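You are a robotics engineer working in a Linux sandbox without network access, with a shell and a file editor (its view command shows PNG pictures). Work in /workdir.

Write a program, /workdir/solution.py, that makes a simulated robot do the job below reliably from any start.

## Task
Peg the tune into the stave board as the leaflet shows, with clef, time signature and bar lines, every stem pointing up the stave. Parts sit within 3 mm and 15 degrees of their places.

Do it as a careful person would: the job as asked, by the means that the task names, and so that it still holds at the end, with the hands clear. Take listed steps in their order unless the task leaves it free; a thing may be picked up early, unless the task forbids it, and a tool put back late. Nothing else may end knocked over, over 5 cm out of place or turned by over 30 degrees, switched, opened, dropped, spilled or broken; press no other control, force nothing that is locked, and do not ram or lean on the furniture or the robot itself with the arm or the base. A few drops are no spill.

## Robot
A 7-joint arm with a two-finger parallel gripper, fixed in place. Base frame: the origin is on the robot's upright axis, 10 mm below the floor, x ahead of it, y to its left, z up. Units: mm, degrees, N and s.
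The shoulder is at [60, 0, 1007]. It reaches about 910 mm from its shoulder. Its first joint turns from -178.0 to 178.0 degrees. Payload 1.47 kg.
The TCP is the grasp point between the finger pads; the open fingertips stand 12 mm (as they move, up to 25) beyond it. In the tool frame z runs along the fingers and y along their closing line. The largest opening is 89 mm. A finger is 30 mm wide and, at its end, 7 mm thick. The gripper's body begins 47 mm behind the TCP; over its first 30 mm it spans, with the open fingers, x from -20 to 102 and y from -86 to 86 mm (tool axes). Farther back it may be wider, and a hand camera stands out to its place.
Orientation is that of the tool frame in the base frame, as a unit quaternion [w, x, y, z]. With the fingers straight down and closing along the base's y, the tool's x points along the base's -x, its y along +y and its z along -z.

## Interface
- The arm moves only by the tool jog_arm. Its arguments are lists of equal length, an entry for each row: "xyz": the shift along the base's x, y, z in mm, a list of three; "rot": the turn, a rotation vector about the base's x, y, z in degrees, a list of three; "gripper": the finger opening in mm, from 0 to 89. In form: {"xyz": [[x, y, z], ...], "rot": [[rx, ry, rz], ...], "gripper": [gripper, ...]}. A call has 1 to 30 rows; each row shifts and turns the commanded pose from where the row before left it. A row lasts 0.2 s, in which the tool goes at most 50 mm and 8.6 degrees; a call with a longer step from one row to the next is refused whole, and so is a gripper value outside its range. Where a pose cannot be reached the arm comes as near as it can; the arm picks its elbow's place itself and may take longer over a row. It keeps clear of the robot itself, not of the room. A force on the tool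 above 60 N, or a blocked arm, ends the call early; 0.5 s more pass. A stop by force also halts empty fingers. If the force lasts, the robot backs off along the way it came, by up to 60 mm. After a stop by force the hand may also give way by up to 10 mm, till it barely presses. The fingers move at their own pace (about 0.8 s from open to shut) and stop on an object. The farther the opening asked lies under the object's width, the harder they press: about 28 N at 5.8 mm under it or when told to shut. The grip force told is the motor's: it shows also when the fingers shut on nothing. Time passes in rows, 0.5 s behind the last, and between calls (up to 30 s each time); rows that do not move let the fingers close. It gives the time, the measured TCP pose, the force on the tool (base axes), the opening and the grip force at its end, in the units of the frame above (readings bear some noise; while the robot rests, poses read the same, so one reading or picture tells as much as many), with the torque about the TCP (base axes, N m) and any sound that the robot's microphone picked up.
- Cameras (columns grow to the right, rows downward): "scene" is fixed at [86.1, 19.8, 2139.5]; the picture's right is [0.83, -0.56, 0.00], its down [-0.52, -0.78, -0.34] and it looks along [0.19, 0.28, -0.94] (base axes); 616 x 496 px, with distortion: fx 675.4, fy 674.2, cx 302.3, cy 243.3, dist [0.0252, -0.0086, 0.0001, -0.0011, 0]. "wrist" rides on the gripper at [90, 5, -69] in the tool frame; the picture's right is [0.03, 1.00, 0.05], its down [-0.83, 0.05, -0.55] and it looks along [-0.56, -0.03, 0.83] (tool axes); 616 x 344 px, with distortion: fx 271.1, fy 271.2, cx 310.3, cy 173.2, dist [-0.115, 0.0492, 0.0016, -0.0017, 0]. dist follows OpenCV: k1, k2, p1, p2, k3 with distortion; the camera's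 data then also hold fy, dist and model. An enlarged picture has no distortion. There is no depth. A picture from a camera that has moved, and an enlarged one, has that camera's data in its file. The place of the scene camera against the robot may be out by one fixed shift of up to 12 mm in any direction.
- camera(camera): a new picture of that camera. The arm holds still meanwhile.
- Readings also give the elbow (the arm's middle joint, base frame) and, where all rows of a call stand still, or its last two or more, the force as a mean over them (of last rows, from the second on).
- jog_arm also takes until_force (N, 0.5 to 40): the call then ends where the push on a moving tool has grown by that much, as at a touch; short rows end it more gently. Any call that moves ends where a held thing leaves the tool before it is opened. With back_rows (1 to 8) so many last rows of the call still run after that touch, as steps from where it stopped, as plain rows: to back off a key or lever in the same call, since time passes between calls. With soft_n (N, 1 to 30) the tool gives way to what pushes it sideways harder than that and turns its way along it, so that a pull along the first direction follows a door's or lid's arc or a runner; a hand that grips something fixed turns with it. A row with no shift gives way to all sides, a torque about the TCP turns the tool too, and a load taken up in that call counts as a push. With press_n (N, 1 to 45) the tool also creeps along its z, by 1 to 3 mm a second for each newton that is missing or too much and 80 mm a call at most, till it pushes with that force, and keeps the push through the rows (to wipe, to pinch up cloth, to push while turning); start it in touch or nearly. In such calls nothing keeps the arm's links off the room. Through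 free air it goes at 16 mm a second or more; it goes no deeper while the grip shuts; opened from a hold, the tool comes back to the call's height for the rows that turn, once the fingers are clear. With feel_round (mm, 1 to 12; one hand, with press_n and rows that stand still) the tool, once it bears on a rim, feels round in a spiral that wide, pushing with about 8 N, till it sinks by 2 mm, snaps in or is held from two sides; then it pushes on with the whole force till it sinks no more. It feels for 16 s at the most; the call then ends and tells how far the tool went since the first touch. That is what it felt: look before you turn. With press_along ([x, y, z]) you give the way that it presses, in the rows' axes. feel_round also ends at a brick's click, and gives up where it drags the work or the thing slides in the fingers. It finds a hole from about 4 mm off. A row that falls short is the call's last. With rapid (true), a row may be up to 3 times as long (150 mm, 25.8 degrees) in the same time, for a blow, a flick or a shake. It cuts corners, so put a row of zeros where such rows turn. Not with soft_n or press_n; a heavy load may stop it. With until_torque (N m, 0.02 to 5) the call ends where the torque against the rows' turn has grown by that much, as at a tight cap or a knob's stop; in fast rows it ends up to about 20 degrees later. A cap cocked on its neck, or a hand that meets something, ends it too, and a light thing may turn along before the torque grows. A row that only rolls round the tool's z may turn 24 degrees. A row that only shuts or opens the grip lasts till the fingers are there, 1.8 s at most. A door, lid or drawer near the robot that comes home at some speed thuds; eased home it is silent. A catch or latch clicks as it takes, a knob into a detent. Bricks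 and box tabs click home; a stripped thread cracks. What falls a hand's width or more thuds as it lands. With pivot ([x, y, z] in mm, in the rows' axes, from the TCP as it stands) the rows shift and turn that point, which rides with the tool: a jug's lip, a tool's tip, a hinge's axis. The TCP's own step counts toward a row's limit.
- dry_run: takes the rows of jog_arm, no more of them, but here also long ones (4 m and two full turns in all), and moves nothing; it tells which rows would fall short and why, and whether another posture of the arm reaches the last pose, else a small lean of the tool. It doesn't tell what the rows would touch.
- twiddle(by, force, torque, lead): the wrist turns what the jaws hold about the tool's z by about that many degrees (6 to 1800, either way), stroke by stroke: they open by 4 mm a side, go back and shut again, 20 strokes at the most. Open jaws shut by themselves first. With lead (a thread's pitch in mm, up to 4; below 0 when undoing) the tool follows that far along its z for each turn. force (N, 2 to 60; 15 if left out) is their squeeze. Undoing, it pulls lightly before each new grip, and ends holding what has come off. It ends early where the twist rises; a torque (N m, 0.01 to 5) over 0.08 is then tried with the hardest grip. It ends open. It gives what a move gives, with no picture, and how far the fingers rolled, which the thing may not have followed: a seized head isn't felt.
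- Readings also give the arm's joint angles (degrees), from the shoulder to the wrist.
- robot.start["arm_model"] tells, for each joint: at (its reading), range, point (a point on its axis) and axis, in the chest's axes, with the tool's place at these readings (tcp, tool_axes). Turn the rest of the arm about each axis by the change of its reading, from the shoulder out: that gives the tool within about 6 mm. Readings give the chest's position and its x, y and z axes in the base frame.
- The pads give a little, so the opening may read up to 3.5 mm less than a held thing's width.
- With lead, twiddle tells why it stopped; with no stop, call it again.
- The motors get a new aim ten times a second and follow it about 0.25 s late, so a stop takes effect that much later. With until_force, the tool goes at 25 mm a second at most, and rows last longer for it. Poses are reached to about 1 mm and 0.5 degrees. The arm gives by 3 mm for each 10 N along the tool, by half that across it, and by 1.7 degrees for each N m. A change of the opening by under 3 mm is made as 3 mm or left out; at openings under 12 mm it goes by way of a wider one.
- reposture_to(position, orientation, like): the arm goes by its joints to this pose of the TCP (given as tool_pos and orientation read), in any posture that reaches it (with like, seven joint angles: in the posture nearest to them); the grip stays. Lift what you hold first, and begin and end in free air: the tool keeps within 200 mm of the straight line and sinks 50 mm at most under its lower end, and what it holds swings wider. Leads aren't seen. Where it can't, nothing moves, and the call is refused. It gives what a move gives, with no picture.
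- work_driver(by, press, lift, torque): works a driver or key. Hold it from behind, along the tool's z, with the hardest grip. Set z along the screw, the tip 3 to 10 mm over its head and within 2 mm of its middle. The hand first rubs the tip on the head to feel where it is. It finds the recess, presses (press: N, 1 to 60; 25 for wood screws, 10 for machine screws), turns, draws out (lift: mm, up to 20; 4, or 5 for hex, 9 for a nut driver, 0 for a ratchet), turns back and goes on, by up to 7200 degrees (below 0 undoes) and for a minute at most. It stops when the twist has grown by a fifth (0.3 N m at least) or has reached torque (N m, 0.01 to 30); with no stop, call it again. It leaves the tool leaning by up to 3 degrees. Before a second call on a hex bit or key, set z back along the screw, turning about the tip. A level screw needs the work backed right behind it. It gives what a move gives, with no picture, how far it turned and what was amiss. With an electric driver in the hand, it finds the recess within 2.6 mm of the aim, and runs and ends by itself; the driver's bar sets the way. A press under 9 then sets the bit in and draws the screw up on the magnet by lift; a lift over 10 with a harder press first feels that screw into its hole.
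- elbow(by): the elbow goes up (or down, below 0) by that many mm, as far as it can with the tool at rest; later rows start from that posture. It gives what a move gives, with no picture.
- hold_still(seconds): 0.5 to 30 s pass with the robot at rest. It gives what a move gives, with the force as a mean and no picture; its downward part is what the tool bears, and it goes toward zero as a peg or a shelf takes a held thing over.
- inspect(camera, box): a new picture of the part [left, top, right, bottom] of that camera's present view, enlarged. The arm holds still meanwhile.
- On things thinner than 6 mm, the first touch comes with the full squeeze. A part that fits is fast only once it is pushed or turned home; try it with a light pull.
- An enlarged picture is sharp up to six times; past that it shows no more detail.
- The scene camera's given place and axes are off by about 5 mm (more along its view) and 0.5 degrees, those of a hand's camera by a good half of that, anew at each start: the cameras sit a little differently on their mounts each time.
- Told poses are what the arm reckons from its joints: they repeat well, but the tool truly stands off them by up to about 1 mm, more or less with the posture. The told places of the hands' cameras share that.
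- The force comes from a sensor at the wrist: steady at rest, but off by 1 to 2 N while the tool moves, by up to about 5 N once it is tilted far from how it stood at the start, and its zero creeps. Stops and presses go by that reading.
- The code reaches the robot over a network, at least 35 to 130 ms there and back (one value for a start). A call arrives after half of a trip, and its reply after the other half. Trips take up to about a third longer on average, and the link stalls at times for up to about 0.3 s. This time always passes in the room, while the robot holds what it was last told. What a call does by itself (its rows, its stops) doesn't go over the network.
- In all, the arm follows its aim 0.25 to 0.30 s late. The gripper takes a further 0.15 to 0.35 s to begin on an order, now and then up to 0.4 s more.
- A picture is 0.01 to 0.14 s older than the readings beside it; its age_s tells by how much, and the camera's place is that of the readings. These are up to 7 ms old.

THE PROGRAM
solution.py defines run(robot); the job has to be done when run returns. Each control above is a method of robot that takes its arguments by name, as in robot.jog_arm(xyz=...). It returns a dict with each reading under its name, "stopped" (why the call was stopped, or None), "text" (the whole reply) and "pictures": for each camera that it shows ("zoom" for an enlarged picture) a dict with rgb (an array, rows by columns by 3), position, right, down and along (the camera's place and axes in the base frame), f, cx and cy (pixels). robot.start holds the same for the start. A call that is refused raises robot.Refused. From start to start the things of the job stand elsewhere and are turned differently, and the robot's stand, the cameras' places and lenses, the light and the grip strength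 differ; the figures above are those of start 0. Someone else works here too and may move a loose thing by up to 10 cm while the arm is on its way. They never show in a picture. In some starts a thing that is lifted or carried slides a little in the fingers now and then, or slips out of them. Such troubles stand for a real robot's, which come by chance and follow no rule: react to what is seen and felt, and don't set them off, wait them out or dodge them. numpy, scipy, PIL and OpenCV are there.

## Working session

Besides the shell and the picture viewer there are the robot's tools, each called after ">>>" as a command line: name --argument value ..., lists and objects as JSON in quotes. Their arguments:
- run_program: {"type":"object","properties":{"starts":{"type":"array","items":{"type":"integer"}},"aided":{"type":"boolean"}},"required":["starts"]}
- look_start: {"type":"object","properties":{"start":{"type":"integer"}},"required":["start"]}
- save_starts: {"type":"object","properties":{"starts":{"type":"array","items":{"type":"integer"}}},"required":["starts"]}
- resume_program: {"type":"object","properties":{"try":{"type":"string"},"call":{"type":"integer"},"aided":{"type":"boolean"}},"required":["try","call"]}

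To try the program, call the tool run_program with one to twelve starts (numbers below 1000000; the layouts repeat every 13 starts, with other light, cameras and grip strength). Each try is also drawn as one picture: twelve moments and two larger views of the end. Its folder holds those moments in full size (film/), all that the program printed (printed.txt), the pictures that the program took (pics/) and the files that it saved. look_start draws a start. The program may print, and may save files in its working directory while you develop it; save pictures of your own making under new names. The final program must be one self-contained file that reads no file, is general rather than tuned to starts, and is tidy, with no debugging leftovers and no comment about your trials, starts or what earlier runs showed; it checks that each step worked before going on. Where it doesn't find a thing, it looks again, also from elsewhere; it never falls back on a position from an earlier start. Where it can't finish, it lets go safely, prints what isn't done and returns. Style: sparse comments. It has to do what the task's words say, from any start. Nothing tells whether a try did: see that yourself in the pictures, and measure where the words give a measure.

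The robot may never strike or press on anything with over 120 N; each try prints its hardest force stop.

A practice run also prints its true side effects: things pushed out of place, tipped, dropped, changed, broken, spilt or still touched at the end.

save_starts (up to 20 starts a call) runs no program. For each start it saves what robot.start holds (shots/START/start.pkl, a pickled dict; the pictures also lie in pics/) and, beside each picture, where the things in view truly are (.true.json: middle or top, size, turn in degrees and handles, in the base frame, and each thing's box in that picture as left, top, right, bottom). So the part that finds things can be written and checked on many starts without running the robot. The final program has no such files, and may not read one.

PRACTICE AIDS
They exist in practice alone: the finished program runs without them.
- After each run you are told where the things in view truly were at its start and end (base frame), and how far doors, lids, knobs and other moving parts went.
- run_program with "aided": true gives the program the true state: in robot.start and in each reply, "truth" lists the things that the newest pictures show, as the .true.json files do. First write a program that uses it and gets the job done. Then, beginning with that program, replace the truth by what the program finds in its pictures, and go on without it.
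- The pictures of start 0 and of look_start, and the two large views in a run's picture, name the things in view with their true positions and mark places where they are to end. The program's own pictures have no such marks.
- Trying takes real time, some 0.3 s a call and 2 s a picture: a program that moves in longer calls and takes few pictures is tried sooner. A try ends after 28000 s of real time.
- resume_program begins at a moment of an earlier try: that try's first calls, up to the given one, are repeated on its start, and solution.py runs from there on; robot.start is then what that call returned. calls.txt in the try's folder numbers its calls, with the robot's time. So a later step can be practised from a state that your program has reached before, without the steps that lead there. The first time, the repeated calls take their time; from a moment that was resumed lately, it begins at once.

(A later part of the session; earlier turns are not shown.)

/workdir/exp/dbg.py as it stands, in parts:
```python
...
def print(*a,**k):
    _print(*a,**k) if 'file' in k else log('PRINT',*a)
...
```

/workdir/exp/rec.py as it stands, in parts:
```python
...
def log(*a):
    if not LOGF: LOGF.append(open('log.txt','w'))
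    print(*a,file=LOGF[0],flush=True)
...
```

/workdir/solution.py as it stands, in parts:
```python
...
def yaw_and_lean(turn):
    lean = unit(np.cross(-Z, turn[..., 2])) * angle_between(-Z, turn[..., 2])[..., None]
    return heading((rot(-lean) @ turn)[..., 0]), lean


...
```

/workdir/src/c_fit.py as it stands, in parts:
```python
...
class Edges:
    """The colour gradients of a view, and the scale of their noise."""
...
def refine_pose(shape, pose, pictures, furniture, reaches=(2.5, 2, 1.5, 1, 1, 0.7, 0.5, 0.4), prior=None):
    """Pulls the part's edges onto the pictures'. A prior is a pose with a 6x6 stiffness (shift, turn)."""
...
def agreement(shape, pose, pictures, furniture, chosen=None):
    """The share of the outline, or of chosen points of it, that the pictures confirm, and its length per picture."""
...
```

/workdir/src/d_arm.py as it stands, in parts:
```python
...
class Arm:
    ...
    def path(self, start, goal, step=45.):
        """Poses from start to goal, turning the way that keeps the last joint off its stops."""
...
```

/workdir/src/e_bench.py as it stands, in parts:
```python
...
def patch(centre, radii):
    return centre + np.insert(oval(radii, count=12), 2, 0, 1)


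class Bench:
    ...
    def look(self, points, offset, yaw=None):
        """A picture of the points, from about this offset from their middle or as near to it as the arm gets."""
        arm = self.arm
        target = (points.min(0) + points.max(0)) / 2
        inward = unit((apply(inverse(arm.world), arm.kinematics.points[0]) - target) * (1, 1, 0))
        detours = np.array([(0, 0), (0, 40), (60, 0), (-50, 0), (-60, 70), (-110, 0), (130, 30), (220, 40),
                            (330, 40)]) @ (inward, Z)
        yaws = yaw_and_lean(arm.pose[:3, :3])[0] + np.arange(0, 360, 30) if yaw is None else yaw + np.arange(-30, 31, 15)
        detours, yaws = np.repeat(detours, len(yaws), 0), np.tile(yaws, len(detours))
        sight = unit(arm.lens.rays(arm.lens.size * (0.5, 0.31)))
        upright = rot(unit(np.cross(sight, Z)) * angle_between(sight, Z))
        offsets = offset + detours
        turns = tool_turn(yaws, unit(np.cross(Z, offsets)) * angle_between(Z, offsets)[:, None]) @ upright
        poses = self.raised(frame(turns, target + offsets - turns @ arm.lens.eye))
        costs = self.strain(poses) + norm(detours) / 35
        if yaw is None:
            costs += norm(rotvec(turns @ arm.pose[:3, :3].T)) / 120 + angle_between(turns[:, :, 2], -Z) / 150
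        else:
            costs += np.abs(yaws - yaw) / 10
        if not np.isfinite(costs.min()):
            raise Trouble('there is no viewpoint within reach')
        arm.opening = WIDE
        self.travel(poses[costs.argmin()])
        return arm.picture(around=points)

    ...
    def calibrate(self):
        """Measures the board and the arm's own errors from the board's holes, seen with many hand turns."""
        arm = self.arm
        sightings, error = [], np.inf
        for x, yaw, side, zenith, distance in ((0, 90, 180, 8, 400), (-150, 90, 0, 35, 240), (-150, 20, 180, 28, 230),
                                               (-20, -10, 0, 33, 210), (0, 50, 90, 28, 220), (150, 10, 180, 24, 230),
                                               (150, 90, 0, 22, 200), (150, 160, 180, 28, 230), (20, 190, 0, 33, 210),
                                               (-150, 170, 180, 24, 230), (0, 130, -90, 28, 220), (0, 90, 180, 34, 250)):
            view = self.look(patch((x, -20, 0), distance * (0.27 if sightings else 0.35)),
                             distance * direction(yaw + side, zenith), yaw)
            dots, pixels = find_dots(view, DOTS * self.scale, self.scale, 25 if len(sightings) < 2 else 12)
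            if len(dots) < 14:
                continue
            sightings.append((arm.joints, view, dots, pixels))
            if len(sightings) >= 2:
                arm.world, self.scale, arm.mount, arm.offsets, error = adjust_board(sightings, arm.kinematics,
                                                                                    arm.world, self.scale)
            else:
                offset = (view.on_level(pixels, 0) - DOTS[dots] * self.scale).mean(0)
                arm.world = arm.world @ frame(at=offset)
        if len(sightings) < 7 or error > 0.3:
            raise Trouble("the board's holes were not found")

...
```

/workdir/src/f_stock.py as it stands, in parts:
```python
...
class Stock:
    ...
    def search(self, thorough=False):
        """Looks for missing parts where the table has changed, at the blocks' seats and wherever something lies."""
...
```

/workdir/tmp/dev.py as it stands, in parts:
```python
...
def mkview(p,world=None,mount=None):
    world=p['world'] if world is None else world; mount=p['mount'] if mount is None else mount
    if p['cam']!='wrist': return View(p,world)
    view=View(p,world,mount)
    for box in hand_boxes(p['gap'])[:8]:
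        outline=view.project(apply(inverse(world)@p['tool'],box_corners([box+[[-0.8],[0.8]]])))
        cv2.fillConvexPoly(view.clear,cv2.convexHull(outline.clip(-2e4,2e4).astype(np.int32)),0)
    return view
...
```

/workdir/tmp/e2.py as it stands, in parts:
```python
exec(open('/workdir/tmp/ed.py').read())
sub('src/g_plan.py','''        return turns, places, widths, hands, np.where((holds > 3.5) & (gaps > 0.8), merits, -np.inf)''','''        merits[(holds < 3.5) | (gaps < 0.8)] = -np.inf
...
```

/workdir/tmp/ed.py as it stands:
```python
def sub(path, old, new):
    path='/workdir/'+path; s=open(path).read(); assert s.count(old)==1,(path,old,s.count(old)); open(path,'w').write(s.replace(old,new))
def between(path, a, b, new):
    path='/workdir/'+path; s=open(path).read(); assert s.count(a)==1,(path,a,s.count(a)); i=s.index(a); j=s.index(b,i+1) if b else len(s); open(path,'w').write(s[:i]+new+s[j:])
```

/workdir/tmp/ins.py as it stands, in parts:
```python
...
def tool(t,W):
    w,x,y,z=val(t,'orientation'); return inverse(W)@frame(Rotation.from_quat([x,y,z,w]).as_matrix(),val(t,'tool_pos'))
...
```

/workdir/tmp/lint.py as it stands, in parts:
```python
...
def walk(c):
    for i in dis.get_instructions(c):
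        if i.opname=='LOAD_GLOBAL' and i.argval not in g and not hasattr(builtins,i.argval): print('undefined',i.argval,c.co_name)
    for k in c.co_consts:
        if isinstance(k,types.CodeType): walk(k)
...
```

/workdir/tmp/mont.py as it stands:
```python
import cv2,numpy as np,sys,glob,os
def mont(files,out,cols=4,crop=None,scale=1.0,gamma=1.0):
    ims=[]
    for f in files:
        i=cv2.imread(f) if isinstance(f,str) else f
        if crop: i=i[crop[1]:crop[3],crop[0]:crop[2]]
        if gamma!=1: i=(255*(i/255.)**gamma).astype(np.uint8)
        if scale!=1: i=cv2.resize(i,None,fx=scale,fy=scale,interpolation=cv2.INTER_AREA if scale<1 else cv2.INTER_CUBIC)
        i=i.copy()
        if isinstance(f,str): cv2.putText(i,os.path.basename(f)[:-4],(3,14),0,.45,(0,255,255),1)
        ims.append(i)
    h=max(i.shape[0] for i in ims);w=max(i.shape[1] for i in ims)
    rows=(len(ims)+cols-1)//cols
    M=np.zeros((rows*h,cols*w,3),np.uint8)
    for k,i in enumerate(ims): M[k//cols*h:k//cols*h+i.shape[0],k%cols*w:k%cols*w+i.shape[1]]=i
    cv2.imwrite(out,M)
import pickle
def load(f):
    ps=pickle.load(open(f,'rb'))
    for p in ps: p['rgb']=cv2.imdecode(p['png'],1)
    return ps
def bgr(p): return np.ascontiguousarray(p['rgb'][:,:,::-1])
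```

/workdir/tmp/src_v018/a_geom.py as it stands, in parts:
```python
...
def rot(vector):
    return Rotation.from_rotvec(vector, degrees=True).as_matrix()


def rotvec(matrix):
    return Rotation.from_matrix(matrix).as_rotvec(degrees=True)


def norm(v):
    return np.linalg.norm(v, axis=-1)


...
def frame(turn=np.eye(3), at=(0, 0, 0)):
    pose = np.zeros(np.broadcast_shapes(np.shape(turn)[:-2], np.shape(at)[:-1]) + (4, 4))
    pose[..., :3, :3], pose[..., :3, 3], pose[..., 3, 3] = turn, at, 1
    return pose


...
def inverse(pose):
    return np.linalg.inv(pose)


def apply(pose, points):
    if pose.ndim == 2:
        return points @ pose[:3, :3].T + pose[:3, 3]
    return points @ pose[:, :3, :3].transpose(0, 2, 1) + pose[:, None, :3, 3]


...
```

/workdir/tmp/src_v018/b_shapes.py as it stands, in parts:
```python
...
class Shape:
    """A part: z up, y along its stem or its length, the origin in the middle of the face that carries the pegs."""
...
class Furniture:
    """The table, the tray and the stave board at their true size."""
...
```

View /workdir/tmp/m1.png

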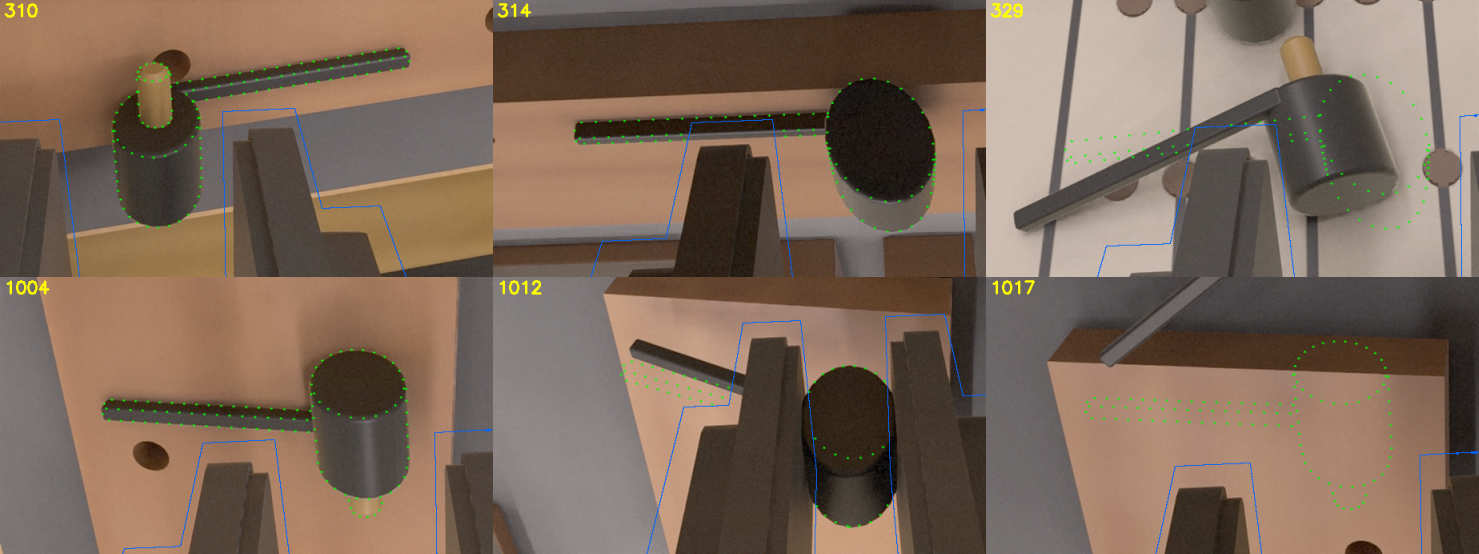

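```bash
cd /workdir && cat > tmp/t_seeh.py <<'EOF'
exec(open('/workdir/tmp/dev.py').read())
import re
tot=0
for run in sorted(os.listdir('runs')):
    if run[:3]<'016' or not os.path.exists(f'runs/{run}/pics.pkl'): continue
    L=open(f'runs/{run}/log.txt').read().split('CHOOSE'); ps=None
    for blk in L[1:]:
        for m in re.finditer(r'seeH #(\d+) ([-\d.]+)',blk):
            tot+=1
            if float(m[2])<=0.66 or 'turned in' in blk:
                ps=ps or pickle.load(open(f'runs/{run}/pics.pkl','rb')); p=[q for q in ps if q['n']==int(m[1])][0]; p['rgb']=cv2.imdecode(p['png'],1)
                sh=Shape(p['fit'][0],p['scale']); F=Furniture(p['scale']); tool=inverse(p['world'])@p['tool']; exp=p['guess']; held=inverse(tool)@exp
                pads=tool@frame(at=apply(held,sh.middle).clip(-20,20)); E=[Edges(mkview(p))]; res=[]; t0=time.process_time()
                for turn in (0,*range(-165,180,15)):
                    for x,z in ((0,0),(5,0),(-5,0),(0,5),(0,-5)):
                        g=pads@frame(rot(turn*Y),(x,0,z))@inverse(pads)@exp
                        pose=refine_pose(sh,g,E,F,prior=(g,np.diag([.3]*3+[100]*3))); s,l=agreement(sh,pose,E,F); res.append(((s-.45)*l,s,l,turn,x,z))
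                after=re.findall(r'see  #\d+ ([\d.]+)',blk[m.end():])
                print(run[:3]+run[9:],m[1],sh.kind[:2],'SEAT' if 'SEAT' in blk else 'LAY',m[2],'first %.1f %.2f'%res[0][:2],'best %.1f %.2f L%.0f %d %d %d'%max(res),'after',after,re.findall('TROUBLE.*',blk)[:1],'%.0fs'%(time.process_time()-t0),flush=True)
print(tot)
EOF
python3 tmp/t_seeh.py
```

```text
0162 1155 cl LAY 0.62 first 11.0 0.62 best 15.2 0.73 L55 -15 -5 0 after ['0.82'] [] 2s
01752 504 qu LAY 0.00 first -0.0 0.00 best -0.0 0.00 L0 165 5 0 after ['0.47'] [] 1s
01756 602 qu LAY 0.00 first -0.0 0.00 best -0.0 0.00 L0 165 5 0 after ['0.60'] [] 1s
01810 456 ba SEAT 0.66 first 8.7 0.66 best 11.1 0.71 L42 15 0 5 after ['0.91'] [] 2s
01810 486 ha SEAT 0.65 first 12.9 0.65 best 23.0 0.78 L69 0 0 5 after ['0.87'] [] 2s
01810 547 ha SEAT 0.64 first 12.2 0.64 best 23.9 0.79 L70 0 0 5 after ['0.84'] [] 2s
01810 566 ba SEAT 0.60 first 3.4 0.60 best 7.1 0.71 L27 -105 0 0 after ['0.89'] [] 1s
01810 815 qu LAY 0.58 first 10.6 0.58 best 25.2 0.77 L78 0 -5 0 after ['0.20'] [] 2s
01817 439 qu SEAT 0.51 first 2.3 0.52 best 6.0 0.62 L36 0 0 5 after ['0.84'] [] 2s
01855 489 qu LAY 0.50 first 2.7 0.51 best 14.1 0.75 L47 0 -5 0 after ['0.87'] [] 2s
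01855 974 qu LAY 0.66 first 10.4 0.66 best 10.4 0.66 L50 0 0 0 after ['0.22'] [] 2s
01855 1087 ha LAY 0.57 first 0.6 0.57 best 2.8 0.63 L15 -90 0 5 after ['0.82'] [] 1s
01855 1179 ti LAY 0.66 first 12.4 0.66 best 12.4 0.66 L60 0 0 0 after ['0.71'] [] 2s
01856 507 qu LAY 0.00 first -0.0 0.00 best 1.1 0.63 L6 -150 0 -5 after ['0.58'] [] 1s
01856 884 qu SEAT 0.63 first 8.0 0.63 best 17.1 0.80 L48 0 -5 0 after ['0.62'] [] 2s
01856 951 ha SEAT 0.66 first 16.1 0.66 best 31.0 0.84 L79 0 0 5 after ['0.87'] [] 2s
01859 379 qu LAY 0.59 first 6.7 0.59 best 17.4 0.82 L47 0 -5 0 after ['0.86'] [] 2s
01859 413 qu LAY 0.57 first 5.9 0.57 best 21.3 0.88 L50 0 -5 0 after ['0.84'] [] 2s
01859 891 qu LAY 0.52 first -5.6 0.29 best 6.5 0.56 L56 -15 -5 0 after ['0.35'] [] 2s
01967 204 ba SEAT 0.66 first 7.5 0.65 best 10.1 0.71 L38 -15 0 0 after ['0.85'] [] 2s
01967 294 qu LAY 0.56 first 5.6 0.56 best 19.7 0.82 L53 0 0 5 after ['0.84'] [] 2s
01967 434 ba SEAT 0.60 first 3.2 0.61 best 4.1 0.64 L21 -15 0 -5 after ['0.89'] [] 1s
01967 464 qu SEAT 0.56 first 4.5 0.56 best 9.8 0.65 L50 0 5 0 after ['0.58'] [] 1s
01968 309 qu SEAT 0.64 first 8.7 0.65 best 18.8 0.81 L52 0 -5 0 after ['0.80'] [] 2s
01968 679 qu SEAT 0.62 first 6.7 0.63 best 17.7 0.84 L45 15 -5 0 after ['0.83'] [] 2s
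01971 607 qu LAY 0.61 first 1.1 0.61 best 1.4 0.64 L7 -15 -5 0 after ['0.80'] [] 1s
01977 487 qu SEAT 0.52 first 4.3 0.52 best 18.9 0.76 L60 -15 0 0 after ['0.85'] [] 2s
01977 609 qu LAY 0.55 first 5.7 0.56 best 21.4 0.86 L53 0 -5 0 after ['0.83'] [] 2s
02075 296 qu LAY 0.59 first 10.3 0.60 best 26.1 0.83 L68 0 0 5 after ['0.82'] [] 2s
02075 418 qu SEAT 0.66 first 8.3 0.66 best 13.4 0.71 L51 15 -5 0 after ['0.82'] [] 2s
02075 952 qu SEAT 0.60 first 6.8 0.60 best 13.7 0.69 L58 15 -5 0 after ['0.79'] [] 2s
02079 507 qu LAY 0.61 first 6.3 0.61 best 11.9 0.74 L41 0 0 -5 after ['0.85'] [] 2s
02095 405 ba SEAT 0.65 first 6.6 0.65 best 8.7 0.69 L36 -15 -5 0 after ['0.87'] [] 2s
02095 525 ba SEAT 0.65 first 8.0 0.65 best 13.4 0.81 L38 0 -5 0 after ['0.76'] [] 2s
02095 542 ba SEAT 0.66 first 8.3 0.66 best 13.4 0.80 L39 -15 0 -5 after ['0.81'] [] 2s
02095 655 qu LAY 0.00 first -0.0 0.00 best -0.0 0.00 L0 165 5 0 after ['0.59'] [] 1s
02178 324 qu SEAT 0.09 first -13.2 0.08 best -11.3 0.13 L35 15 0 5 after ['0.22'] [] 2s
02178 681 qu LAY 0.00 first -0.0 0.00 best -0.0 0.00 L0 165 5 0 after ['0.52'] [] 1s
02178 812 qu LAY 0.60 first 0.9 0.60 best 1.4 0.64 L7 -15 -5 0 after ['0.81'] [] 1s
02178 1012 qu LAY 0.55 first 4.2 0.55 best 4.2 0.55 L44 0 0 0 after ['0.09'] [] 2s
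02184 279 qu SEAT 0.58 first 6.4 0.58 best 18.4 0.80 L52 0 0 5 after ['0.79'] [] 2s
02184 487 qu LAY 0.00 first -0.0 0.00 best 1.1 0.61 L7 -90 0 5 after ['0.80'] [] 1s
02184 521 qu SEAT 0.55 first 5.7 0.55 best 24.5 0.82 L66 0 0 5 after ['0.80'] [] 2s
02184 652 qu LAY 0.63 first 1.3 0.63 best 1.9 0.57 L16 0 0 5 after ['0.80'] [] 1s
803
```

```bash
cd /workdir && cat > tmp/t_seeh2.py <<'EOF'
exec(open('/workdir/tmp/dev.py').read())
import re
for run in sorted(os.listdir('runs')):
    if run[:3]<'016' or not os.path.exists(f'runs/{run}/pics.pkl'): continue
    L=open(f'runs/{run}/log.txt').read().split('CHOOSE'); ps=None
    for blk in L[1:]:
        m=re.search(r'seeH #(\d+) ([-\d.]+)',blk)
        if m and 'SEAT' in blk and float(m[2])<=0.72:
                ps=ps or pickle.load(open(f'runs/{run}/pics.pkl','rb')); p=[q for q in ps if q['n']==int(m[1])][0]; p['rgb']=cv2.imdecode(p['png'],1)
                sh=Shape(p['fit'][0],p['scale']); F=Furniture(p['scale']); tool=inverse(p['world'])@p['tool']; exp=p['guess']; held=inverse(tool)@exp
                pads=tool@frame(at=apply(held,sh.middle).clip(-20,20)); E=[Edges(mkview(p))]; res=[]
                for turn in (0,-15,15,-35,35):
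                    for x,z in itertools.product((0,-5,5),repeat=2):
                        g=pads@frame(rot(turn*Y),(x,0,z))@inverse(pads)@exp
                        pose=refine_pose(sh,g,E,F,prior=(g,np.diag([.3]*3+[100]*3))); s,l=agreement(sh,pose,E,F)
                        res.append(((s-.45)*l,s,apply(pose,-10*Z)-apply(exp,-10*Z),norm(rotvec(pose[:3,:3]@exp[:3,:3].T))))
                b=max(res,key=lambda r:r[0]); f=res[0]
                if b[0]<f[0]+2.5 and norm(b[2]-f[2])<1.5: continue
                went=[(np.array(eval(w))@p['world'][:3,:3])[:2].round(1) for w in re.findall(r'first touch: (\[.*?\])',blk)]
                print(run[:3]+run[9:],m[1],sh.kind[:2],'%.0f %.2f %s r%.0f'%(f[0],f[1],f[2].round(),f[3]),'| %.0f %.2f %s r%.0f'%(b[0],b[1],b[2].round(1),b[3]),'|',''.join(re.findall(r'press (\d)',blk)),*went,re.findall(r'low h(\S+)',blk),flush=True)
EOF
python3 tmp/t_seeh2.py
```

```text
01810 248 qu 1 0.48 [2. 1. 0.] r6 | 10 0.71 [ 6.6  1.2 -1.8] r17 | 498498 [-0.1  0.4] [-0.7  1.9] ['5.8']
01810 351 qu 10 0.71 [ 1. -1.  0.] r3 | 12 0.75 [ 7.7  0.6 -5. ] r16 |  ['0.7']
01810 456 ba 9 0.66 [-1.  0. -0.] r1 | 11 0.71 [-1.   3.3 -3.9] r10 |  ['0.3']
01810 486 ha 13 0.65 [ 1. -1.  0.] r2 | 23 0.78 [ 3.7  0.3 -2.9] r5 | 498 [-1.5 -1.3] ['1.3']
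01810 547 ha 12 0.64 [ 1. -1.  0.] r2 | 24 0.79 [ 3.9  0.2 -2.9] r5 | 498 [-3.3 -2.4] ['3.7']
01810 566 ba 3 0.60 [-1. -0.  0.] r1 | 5 0.65 [-0.1 -4.3  5.2] r15 |  ['0.1']
01810 599 qu 11 0.70 [ 1. -0.  0.] r2 | 12 0.74 [ 3.3  1.7 -6.5] r4 |  ['0.5']
01817 439 qu 2 0.52 [-1. -0. -1.] r2 | 6 0.62 [ 0.7  0.5 -3.8] r1 | 498 [ 0.8 -1. ] ['2.6']
01817 588 qu 11 0.72 [-0.  1. -0.] r1 | 15 0.81 [-5.6  2.  -2.5] r14 |  ['0.9']
01855 352 qu 11 0.68 [ 1. -1.  0.] r3 | 14 0.74 [ 3.3  1.  -6.8] r3 |  ['0.4']
01855 1015 qu 12 0.72 [ 2. -0. -0.] r5 | 15 0.79 [ 3.   0.  -6.9] r3 |  ['-0.3']
01856 884 qu 8 0.63 [-2.  0. -0.] r4 | 17 0.80 [ 0.4  1.5 -3.6] r4 |  ['0.3']
01856 951 ha 16 0.66 [ 2.  0. -0.] r2 | 31 0.84 [ 2.2 -0.1 -3.4] r4 | 49 ['2.4']
01859 528 ba 6 0.70 [ 0. -0. -0.] r1 | 11 0.77 [ 0.3 -5.1 -5.3] r5 |  ['0.3']
01965 618 ha 16 0.70 [-1.  1. -0.] r3 | 20 0.77 [ 7.1  2.1 -5.4] r15 |  ['1.6']
01967 345 ba 9 0.68 [-1. -0.  0.] r1 | 10 0.70 [-0.9  4.3 -4.5] r12 | 498 [-0.4 -0.3] ['0.1']
01967 434 ba 3 0.61 [-1. -0.  0.] r1 | 4 0.64 [-0.7 -4.8  5.7] r15 |  ['0.5']
01967 464 qu 4 0.56 [-0.  2.  0.] r7 | 10 0.65 [0.4 1.5 4.3] r8 | 4 ['-0.2']
01968 309 qu 9 0.65 [ 0. -0. -0.] r5 | 19 0.81 [-1.  -1.  -3.7] r1 | 498 [ 0.1 -0.1] ['-0.5']
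01968 577 qu 12 0.71 [ 2. -0. -0.] r5 | 18 0.80 [ 4.6  0.1 -3. ] r11 |  ['-0.1']
01968 679 qu 7 0.63 [ 1.  1. -0.] r6 | 18 0.84 [ 2.9  2.3 -2.3] r12 |  ['0.5']
01977 487 qu 4 0.52 [-0. -0.  0.] r3 | 19 0.76 [-3.1 -1.4  0.8] r13 |  ['1.5']
02072 767 qu 8 0.68 [ 0. -0.  0.] r2 | 12 0.81 [ 0.2  0.  -3.3] r5 |  ['0.5']
02073 399 ha 19 0.73 [ 0.  0. -0.] r2 | 25 0.83 [ 1.  -1.2  3.4] r3 |  ['0.8']
02073 559 qu 9 0.69 [ 1.  0. -0.] r1 | 9 0.67 [ 4.6  1.4 -4.3] r3 |  ['0.5']
02075 315 qu 13 0.71 [ 3. -1.  0.] r5 | 13 0.71 [ 6.6  0.6 -5.4] r12 | 498 [2.  0.4] ['-2.1']
02075 385 qu 11 0.68 [ 2. -0. -0.] r5 | 14 0.76 [ 5.2  0.7 -5.6] r10 |  ['0.3']
02075 418 qu 8 0.66 [ 2. -1. -0.] r5 | 13 0.71 [ 4.   0.  -2.8] r10 |  ['0.2']
02075 693 qu 10 0.70 [0. 0. 0.] r0 | 12 0.70 [ 3.3  1.4 -6.7] r4 |  ['0.2']
02075 749 qu 11 0.70 [0. 0. 0.] r1 | 12 0.69 [ 7.2  1.5 -5.3] r13 |  ['0.2']
02075 952 qu 7 0.60 [ 1. -1. -0.] r3 | 14 0.69 [ 4.9  0.7 -2.5] r11 |  ['0.6']
02079 490 qu 11 0.68 [ 2. -0. -0.] r4 | 17 0.72 [ 4.4  0.4 -2.8] r9 | 4 ['3.5']
02095 405 ba 7 0.65 [-1. -0. -0.] r1 | 9 0.72 [-0.6 -9.3  5.6] r15 |  ['0.9']
02095 525 ba 8 0.65 [-1. -0.  0.] r2 | 13 0.81 [-1.4 -4.5 -0.7] r2 | 4 ['0.2']
02095 542 ba 8 0.66 [-1.  0. -0.] r2 | 13 0.80 [-0.9 -6.3  5.8] r16 |  ['1.7']
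02178 324 qu -13 0.08 [0. 0. 0.] r1 | -11 0.13 [ 9.  -0.2 -1.3] r15 |  ['0.3']
02184 279 qu 6 0.58 [ 2. -0. -0.] r3 | 18 0.80 [ 2.1  0.  -2.9] r4 | 49 ['0.1']
02184 521 qu 6 0.55 [ 3.  0. -0.] r4 | 25 0.82 [ 3.  -0.1 -3.2] r4 | 498 [-1.4 -1.5] ['1.0']
02192 485 ha 11 0.68 [3. 0. 0.] r5 | 21 0.77 [ 7.3  4.6 -1.2] r17 |  ['1.4']
```

```bash
cd /workdir && cat runs/0{16,17,18,19,20,21}_*/log.txt | grep "PRINT" | sed 's/Another go at a [a-z ]*: //' | sort | uniq -c; grep -h -c "blocked" runs/0{19,20,21}_*/log.txt | tr '\n' ' '
```

```text
      1 PRINT Stopped: a part cannot be grasped. Not pegged in: the half note in column 8
      1 PRINT Stopped: a part is missing. Not pegged in: the quarter note in column 3
     29 PRINT The tune is pegged in.
      3 PRINT the arm did not get to its goal.
      9 PRINT the fingers did not shut on the part.
      1 PRINT the fingers met something.
     70 PRINT the part has left the fingers.
     24 PRINT the part has moved.
0 0 0 0 0 0 0 0 0 0 0 0 0 0 0 0 
```

```bash
cd /workdir && ls runs/021_start92 && cat runs/021_start92/printed.txt | head; cat src/*.py > solution.py; python3 tmp/lint.py solution.py; awk 'length>120{print FILENAME": "FNR": "length}' src/*.py; grep -n "#" solution.py | grep -v -- "-----"; cat tmp/lint.py; python3 -m pyflakes solution.py 2>&1 | head -3
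```

```text
calls.pkl
calls.txt
extra.pkl
film
film.png
log.txt
pics
pics.pkl
printed.txt
solution.py
lint ok
src/e_bench.py: 113: 121
src/e_bench.py: 164: 121
17:# The kit's shape at nominal size. Its true size, place and height are measured at run time.
307:        # A bar's long edges look like the furniture's, so its ends and pegs tell more.
571:    # A printed block may be the other way round, and a stem may be fitted to the wrong one of its edges.
1178:        # A tray of nominal size seems as far from each camera as the true one, divided by the kit's scale.
1509:        # The pads may lie along the stem, so the part itself is tested against fingers that stand a little off.
1864:        # From the right, so that a slanting hand has room; the clef needs the room of the time signature.
import sys,dis,builtins,types
src=open(sys.argv[1]).read(); code=compile(src,'s','exec'); g={}; exec(code,g)
def walk(c):
    for i in dis.get_instructions(c):
        if i.opname=='LOAD_GLOBAL' and i.argval not in g and not hasattr(builtins,i.argval): print('undefined',i.argval,c.co_name)
    for k in c.co_consts:
        if isinstance(k,types.CodeType): walk(k)
walk(code); print('lint ok')
python3.13: No module named pyflakes
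```

```bash
cd /workdir && cat > tmp/e1.py <<'EOF'
exec(open('/workdir/tmp/ed.py').read())
sub('src/e_bench.py',"""        yaws = yaw_and_lean(arm.pose[:3, :3])[0] + np.arange(0, 360, 30) if yaw is None else yaw + np.arange(-30, 31, 15)
""","""        present = yaw_and_lean(arm.pose[:3, :3])[0]
        yaws = present + np.arange(0, 360, 30) if yaw is None else yaw + np.arange(-30, 31, 15)
""")
between('src/e_bench.py',"        for x, yaw, side, zenith, distance in ((0, 90","            view = self.look(patch((x, -20, 0)","""        for x, yaw, side, zenith, distance in (
                (0, 90, 180, 8, 400), (-150, 90, 0, 35, 240), (-150, 20, 180, 28, 230), (-20, -10, 0, 33, 210),
                (0, 50, 90, 28, 220), (150, 10, 180, 24, 230), (150, 90, 0, 22, 200), (150, 160, 180, 28, 230),
                (20, 190, 0, 33, 210), (-150, 170, 180, 24, 230), (0, 130, -90, 28, 220), (0, 90, 180, 34, 250)):
""")
EOF
python3 tmp/e1.py; cat src/*.py > solution.py; python3 tmp/lint.py solution.py; python3 - <<'EOF'
import ast,collections
src=open('/workdir/solution.py').read(); t=ast.parse(src)
loads=collections.Counter(); 
for n in ast.walk(t):
    if isinstance(n,ast.Name) and isinstance(n.ctx,ast.Load): loads[n.id]+=1
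    if isinstance(n,ast.Attribute) and isinstance(n.ctx,ast.Load): loads[n.attr]+=1
for n in ast.walk(t):
    if isinstance(n,(ast.FunctionDef,ast.ClassDef)) and not loads[n.name] and n.name not in('__init__','run'): print('unused def',n.name)
    if isinstance(n,ast.Name) and isinstance(n.ctx,ast.Store) and not loads[n.id] and n.id!='_': print('unused name',n.id,n.lineno)
    if isinstance(n,ast.Attribute) and isinstance(n.ctx,ast.Store) and not loads[n.attr]: print('unused attr',n.attr,n.lineno)
    if isinstance(n,ast.FunctionDef):
        l={m.id for m in ast.walk(n) if isinstance(m,ast.Name) and isinstance(m.ctx,ast.Load)}
        for a in n.args.args:
            if a.arg not in l and a.arg!='self': print('unused arg',n.name,a.arg)
        for m in ast.walk(n):
            if isinstance(m,ast.Name) and isinstance(m.ctx,ast.Store) and m.id not in l and m.id!='_': print('unused local',n.name,m.id)
EOF
awk 'length>120{print FILENAME": "FNR": "length}' solution.py; du -sh runs; df -h /workdir | tail -1
```

```text
lint ok
9.2G	runs
/dev/vda        252G   11G   71G  14% /
```

```bash
cd /workdir && cat src/*.py | cmp - solution.py && wc -l solution.py && python -c "import ast;ast.parse(open('solution.py').read());print('ok')" && ls && ls runs 2>/dev/null | tail -5
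```

```text
1972 solution.py
ok
exp
mk.sh
pics
runs
shots
solution.py
src
start0
tmp
020_start95
021_start78
021_start84
021_start87
021_start92
```

```bash
cd /workdir && cat src/i_job.py
```

```text
# ---------------------------------------------------------------- the job

NAMES = {'quarter': 'quarter note', 'half': 'half note', 'whole': 'whole note', 'clef': 'clef',
         'time': 'time signature', 'bar': 'bar line'}
GOOD, PASSABLE = 4.5, 1.
PATIENCE = 5000


class Slot:
    """A part's place in the board."""

    def __init__(self, bench, number, kind, place):
        self.bench, self.name, self.kind = bench, f'the {NAMES[kind]} in column {number}', kind
        self.on_board = frame(rot(np.outer((0, 180) if kind in ('whole', 'bar') else (0,), Z)), place)

    @property
    def poses(self):
        return self.bench.board @ self.on_board

    def holds(self, part):
        turns = norm(rotvec(self.poses[:, :3, :3] @ part.pose[:3, :3].T))
        pose, centre = self.poses[turns.argmin()], np.ptp(part.shape.vertices, axis=0) / 2 + part.shape.vertices.min(0)
        off = max(norm(apply(pose, point) - apply(part.pose, point)) for point in (0 * Z, centre))
        return part.shape.kind == self.kind and turns.min() < 8 and off < 2


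class Job:
    def __init__(self, robot):
        self.bench = Bench(robot)
        self.slots, self.stock, self.grips = [], None, {}

    @property
    def open_slots(self):
        return [slot for slot in self.slots if not any(slot.holds(part) for part in self.stock.parts)]

    def is_placed(self, part):
        return any(slot.holds(part) for slot in self.slots)

    def read_tune(self):
        """Reads the leaflet from several places, till two readings agree."""
        corners, readings = leaflet_points(0, (-290, 290), (0, 300)).reshape(-1, 3), []
        for offset in ((0, -290, 340), (90, -300, 290), (-90, -260, 380), (0, -350, 250), (140, -250, 350),
                       (-140, -330, 300), (0, -220, 400)):
            with contextlib.suppress(Trouble):
                tune = read_leaflet(self.bench.look(corners, np.array(offset), 90))
                if tune and tune in readings:
                    return tune
                readings.append(tune)
        raise Trouble('the leaflet could not be read')

    def prepare(self):
        bench = self.bench
        bench.find_board()
        notes, slots = iter(self.read_tune()), []
        for number, (kind, x) in enumerate(COLUMNS, 1):
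            kind, row = next(notes) if kind == 'note' else (kind, None)
            y = PAIR_ROWS.mean() if row is None else PITCH_ROWS[row]
            slots.append(Slot(bench, number, kind, np.array([x, y, 0]) * bench.scale))
        # From the right, so that a slanting hand has room; the clef needs the room of the time signature.
        self.slots, self.stock = slots[:1:-1] + slots[:2], Stock(bench, [slot.kind for slot in slots])
        self.grips = {kind: Grips(shape) for kind, shape in self.stock.shapes.items()}
        self.stock.search()
        self.stock.search(thorough=True)

    def route(self, part, slot, others, daring, detours=True):
        """The next transfer that takes a part towards a slot, and the merit of the worst step on that way."""
        planner = Planner(self.bench, part, self.grips[slot.kind], others, daring)
        direct = planner.best(slot.poses, np.zeros(len(slot.poses)), True)
        best = direct.merit, direct
        standing = part.pose[2, 2] > 0.97 and self.bench.furniture.pegged(part.shape, part.pose).any()
        if best[0] < GOOD and not (standing and best[0] > PASSABLE):
            spare = planner.to_spare_seat()
            best = max(best, (spare.merit - 1.5 - 4 * standing, spare), key=lambda option: option[0])
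        for detour in planner.to_rack_top() if detours and best[0] < GOOD - 1 else ():
            if np.isfinite(detour.merit):
                laid = Part(part.shape, detour.target)
                onward = max(self.route(laid, slot, others, 0, False)[0], 3 * (part.overturned and not laid.overturned))
                merit = min(detour.merit + 2, onward) - 1 - 0.3 * part.moves
                best = max(best, (merit, detour), key=lambda option: option[0])
            if best[0] > GOOD:
                break
        return best

    def choose(self):
        """The part to move next, and its transfer."""
        stock = self.stock
        free = sorted((part for part in stock.parts if not self.is_placed(part) and part.moves < 12),
                      key=lambda part: (part.moves > 4, -part.moves, not part.balances, -part.middle[0]))
        slots = self.open_slots
        if any(slot.kind == 'clef' for slot in slots):
            slots = [slot for slot in slots if slot.kind != 'time']
        for daring, least in ((0, PASSABLE), (2, -3), (8, -30)):
            tried = set()
            for slot in slots:
                best = least, None, None
                for part in free:
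                    others = stock.others(part)
                    if part.shape.kind == slot.kind and part not in tried and best[0] < GOOD - 1.5 * (part.moves == 0):
                        if Part(part.shape, slot.poses[0]).gap_to(others) > 0.5:
                            tried.add(part)
                            merit, transfer = self.route(part, slot, others, daring)
                            merit -= min(6 - 2 * part.gap_to(others, range(3, 50, 2)), 12)
                            best = max(best, (merit, transfer, part), key=lambda option: option[0])
                if best[1]:
                    return best[2], best[1]
        return None, None

    def move(self, part, transfer):
        """Makes a transfer and finds out where the part is then; tells whether it was let go at its target."""
        stock, start = self.stock, part.pose
        part.moves += 1
        self.bench.loose = all_boxes(stock.others(part))
        try:
            seen, done = Errand(self.bench, part, transfer).run(), True
        except Trouble as trouble:
            print(f'Another go at a {NAMES[part.shape.kind]}: {trouble}.')
            seen = done = False
        part.remeasured = False
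        if not seen:
            part.snags += [start @ transfer.grip, transfer.target @ transfer.grip]
        if not done or transfer.seated and (not seen or norm((part.pose - transfer.target)[:2, 3]) > 1):
            stock.follow_board()
            seen = False
        if not seen or part.shape.kind in GLYPHS or transfer.into_board and not self.is_placed(part):
            lacking = stock.missing
            stock.relocate(part)
            if stock.missing - lacking:
                stock.search()
        return done

    def work(self):
        stock, failures, searches, reviewed = self.stock, 0, 0, False
        while self.bench.arm.state['time_s'] < PATIENCE:
            part, transfer = self.choose()
            if part:
                failures, reviewed = 0 if self.move(part, transfer) else failures + 1, False
                if failures % 4 == 2:
                    stock.review()
                    stock.search()
            elif not reviewed:
                stock.review()
                reviewed = True
            elif not self.open_slots:
                return
            elif stock.missing and searches < 4:
                stock.search(thorough=searches % 2 == 1)
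                searches += 1
            else:
                raise Trouble('a part is missing' if stock.missing else 'a part cannot be grasped')
        raise Trouble('too many attempts have failed')

    def withdraw(self):
        self.bench.arm.grip(self.bench.arm.gap + 7)
        if self.slots:
            self.bench.stand_back()


def run(robot):
    job = Job(robot)
    try:
        job.prepare()
        job.work()
        print('The tune is pegged in.')
    except (Trouble, robot.Refused) as trouble:
        print(f'Stopped: {trouble}. Not pegged in:', ', '.join(slot.name for slot in job.open_slots) or 'the tune')
    job.withdraw()
```

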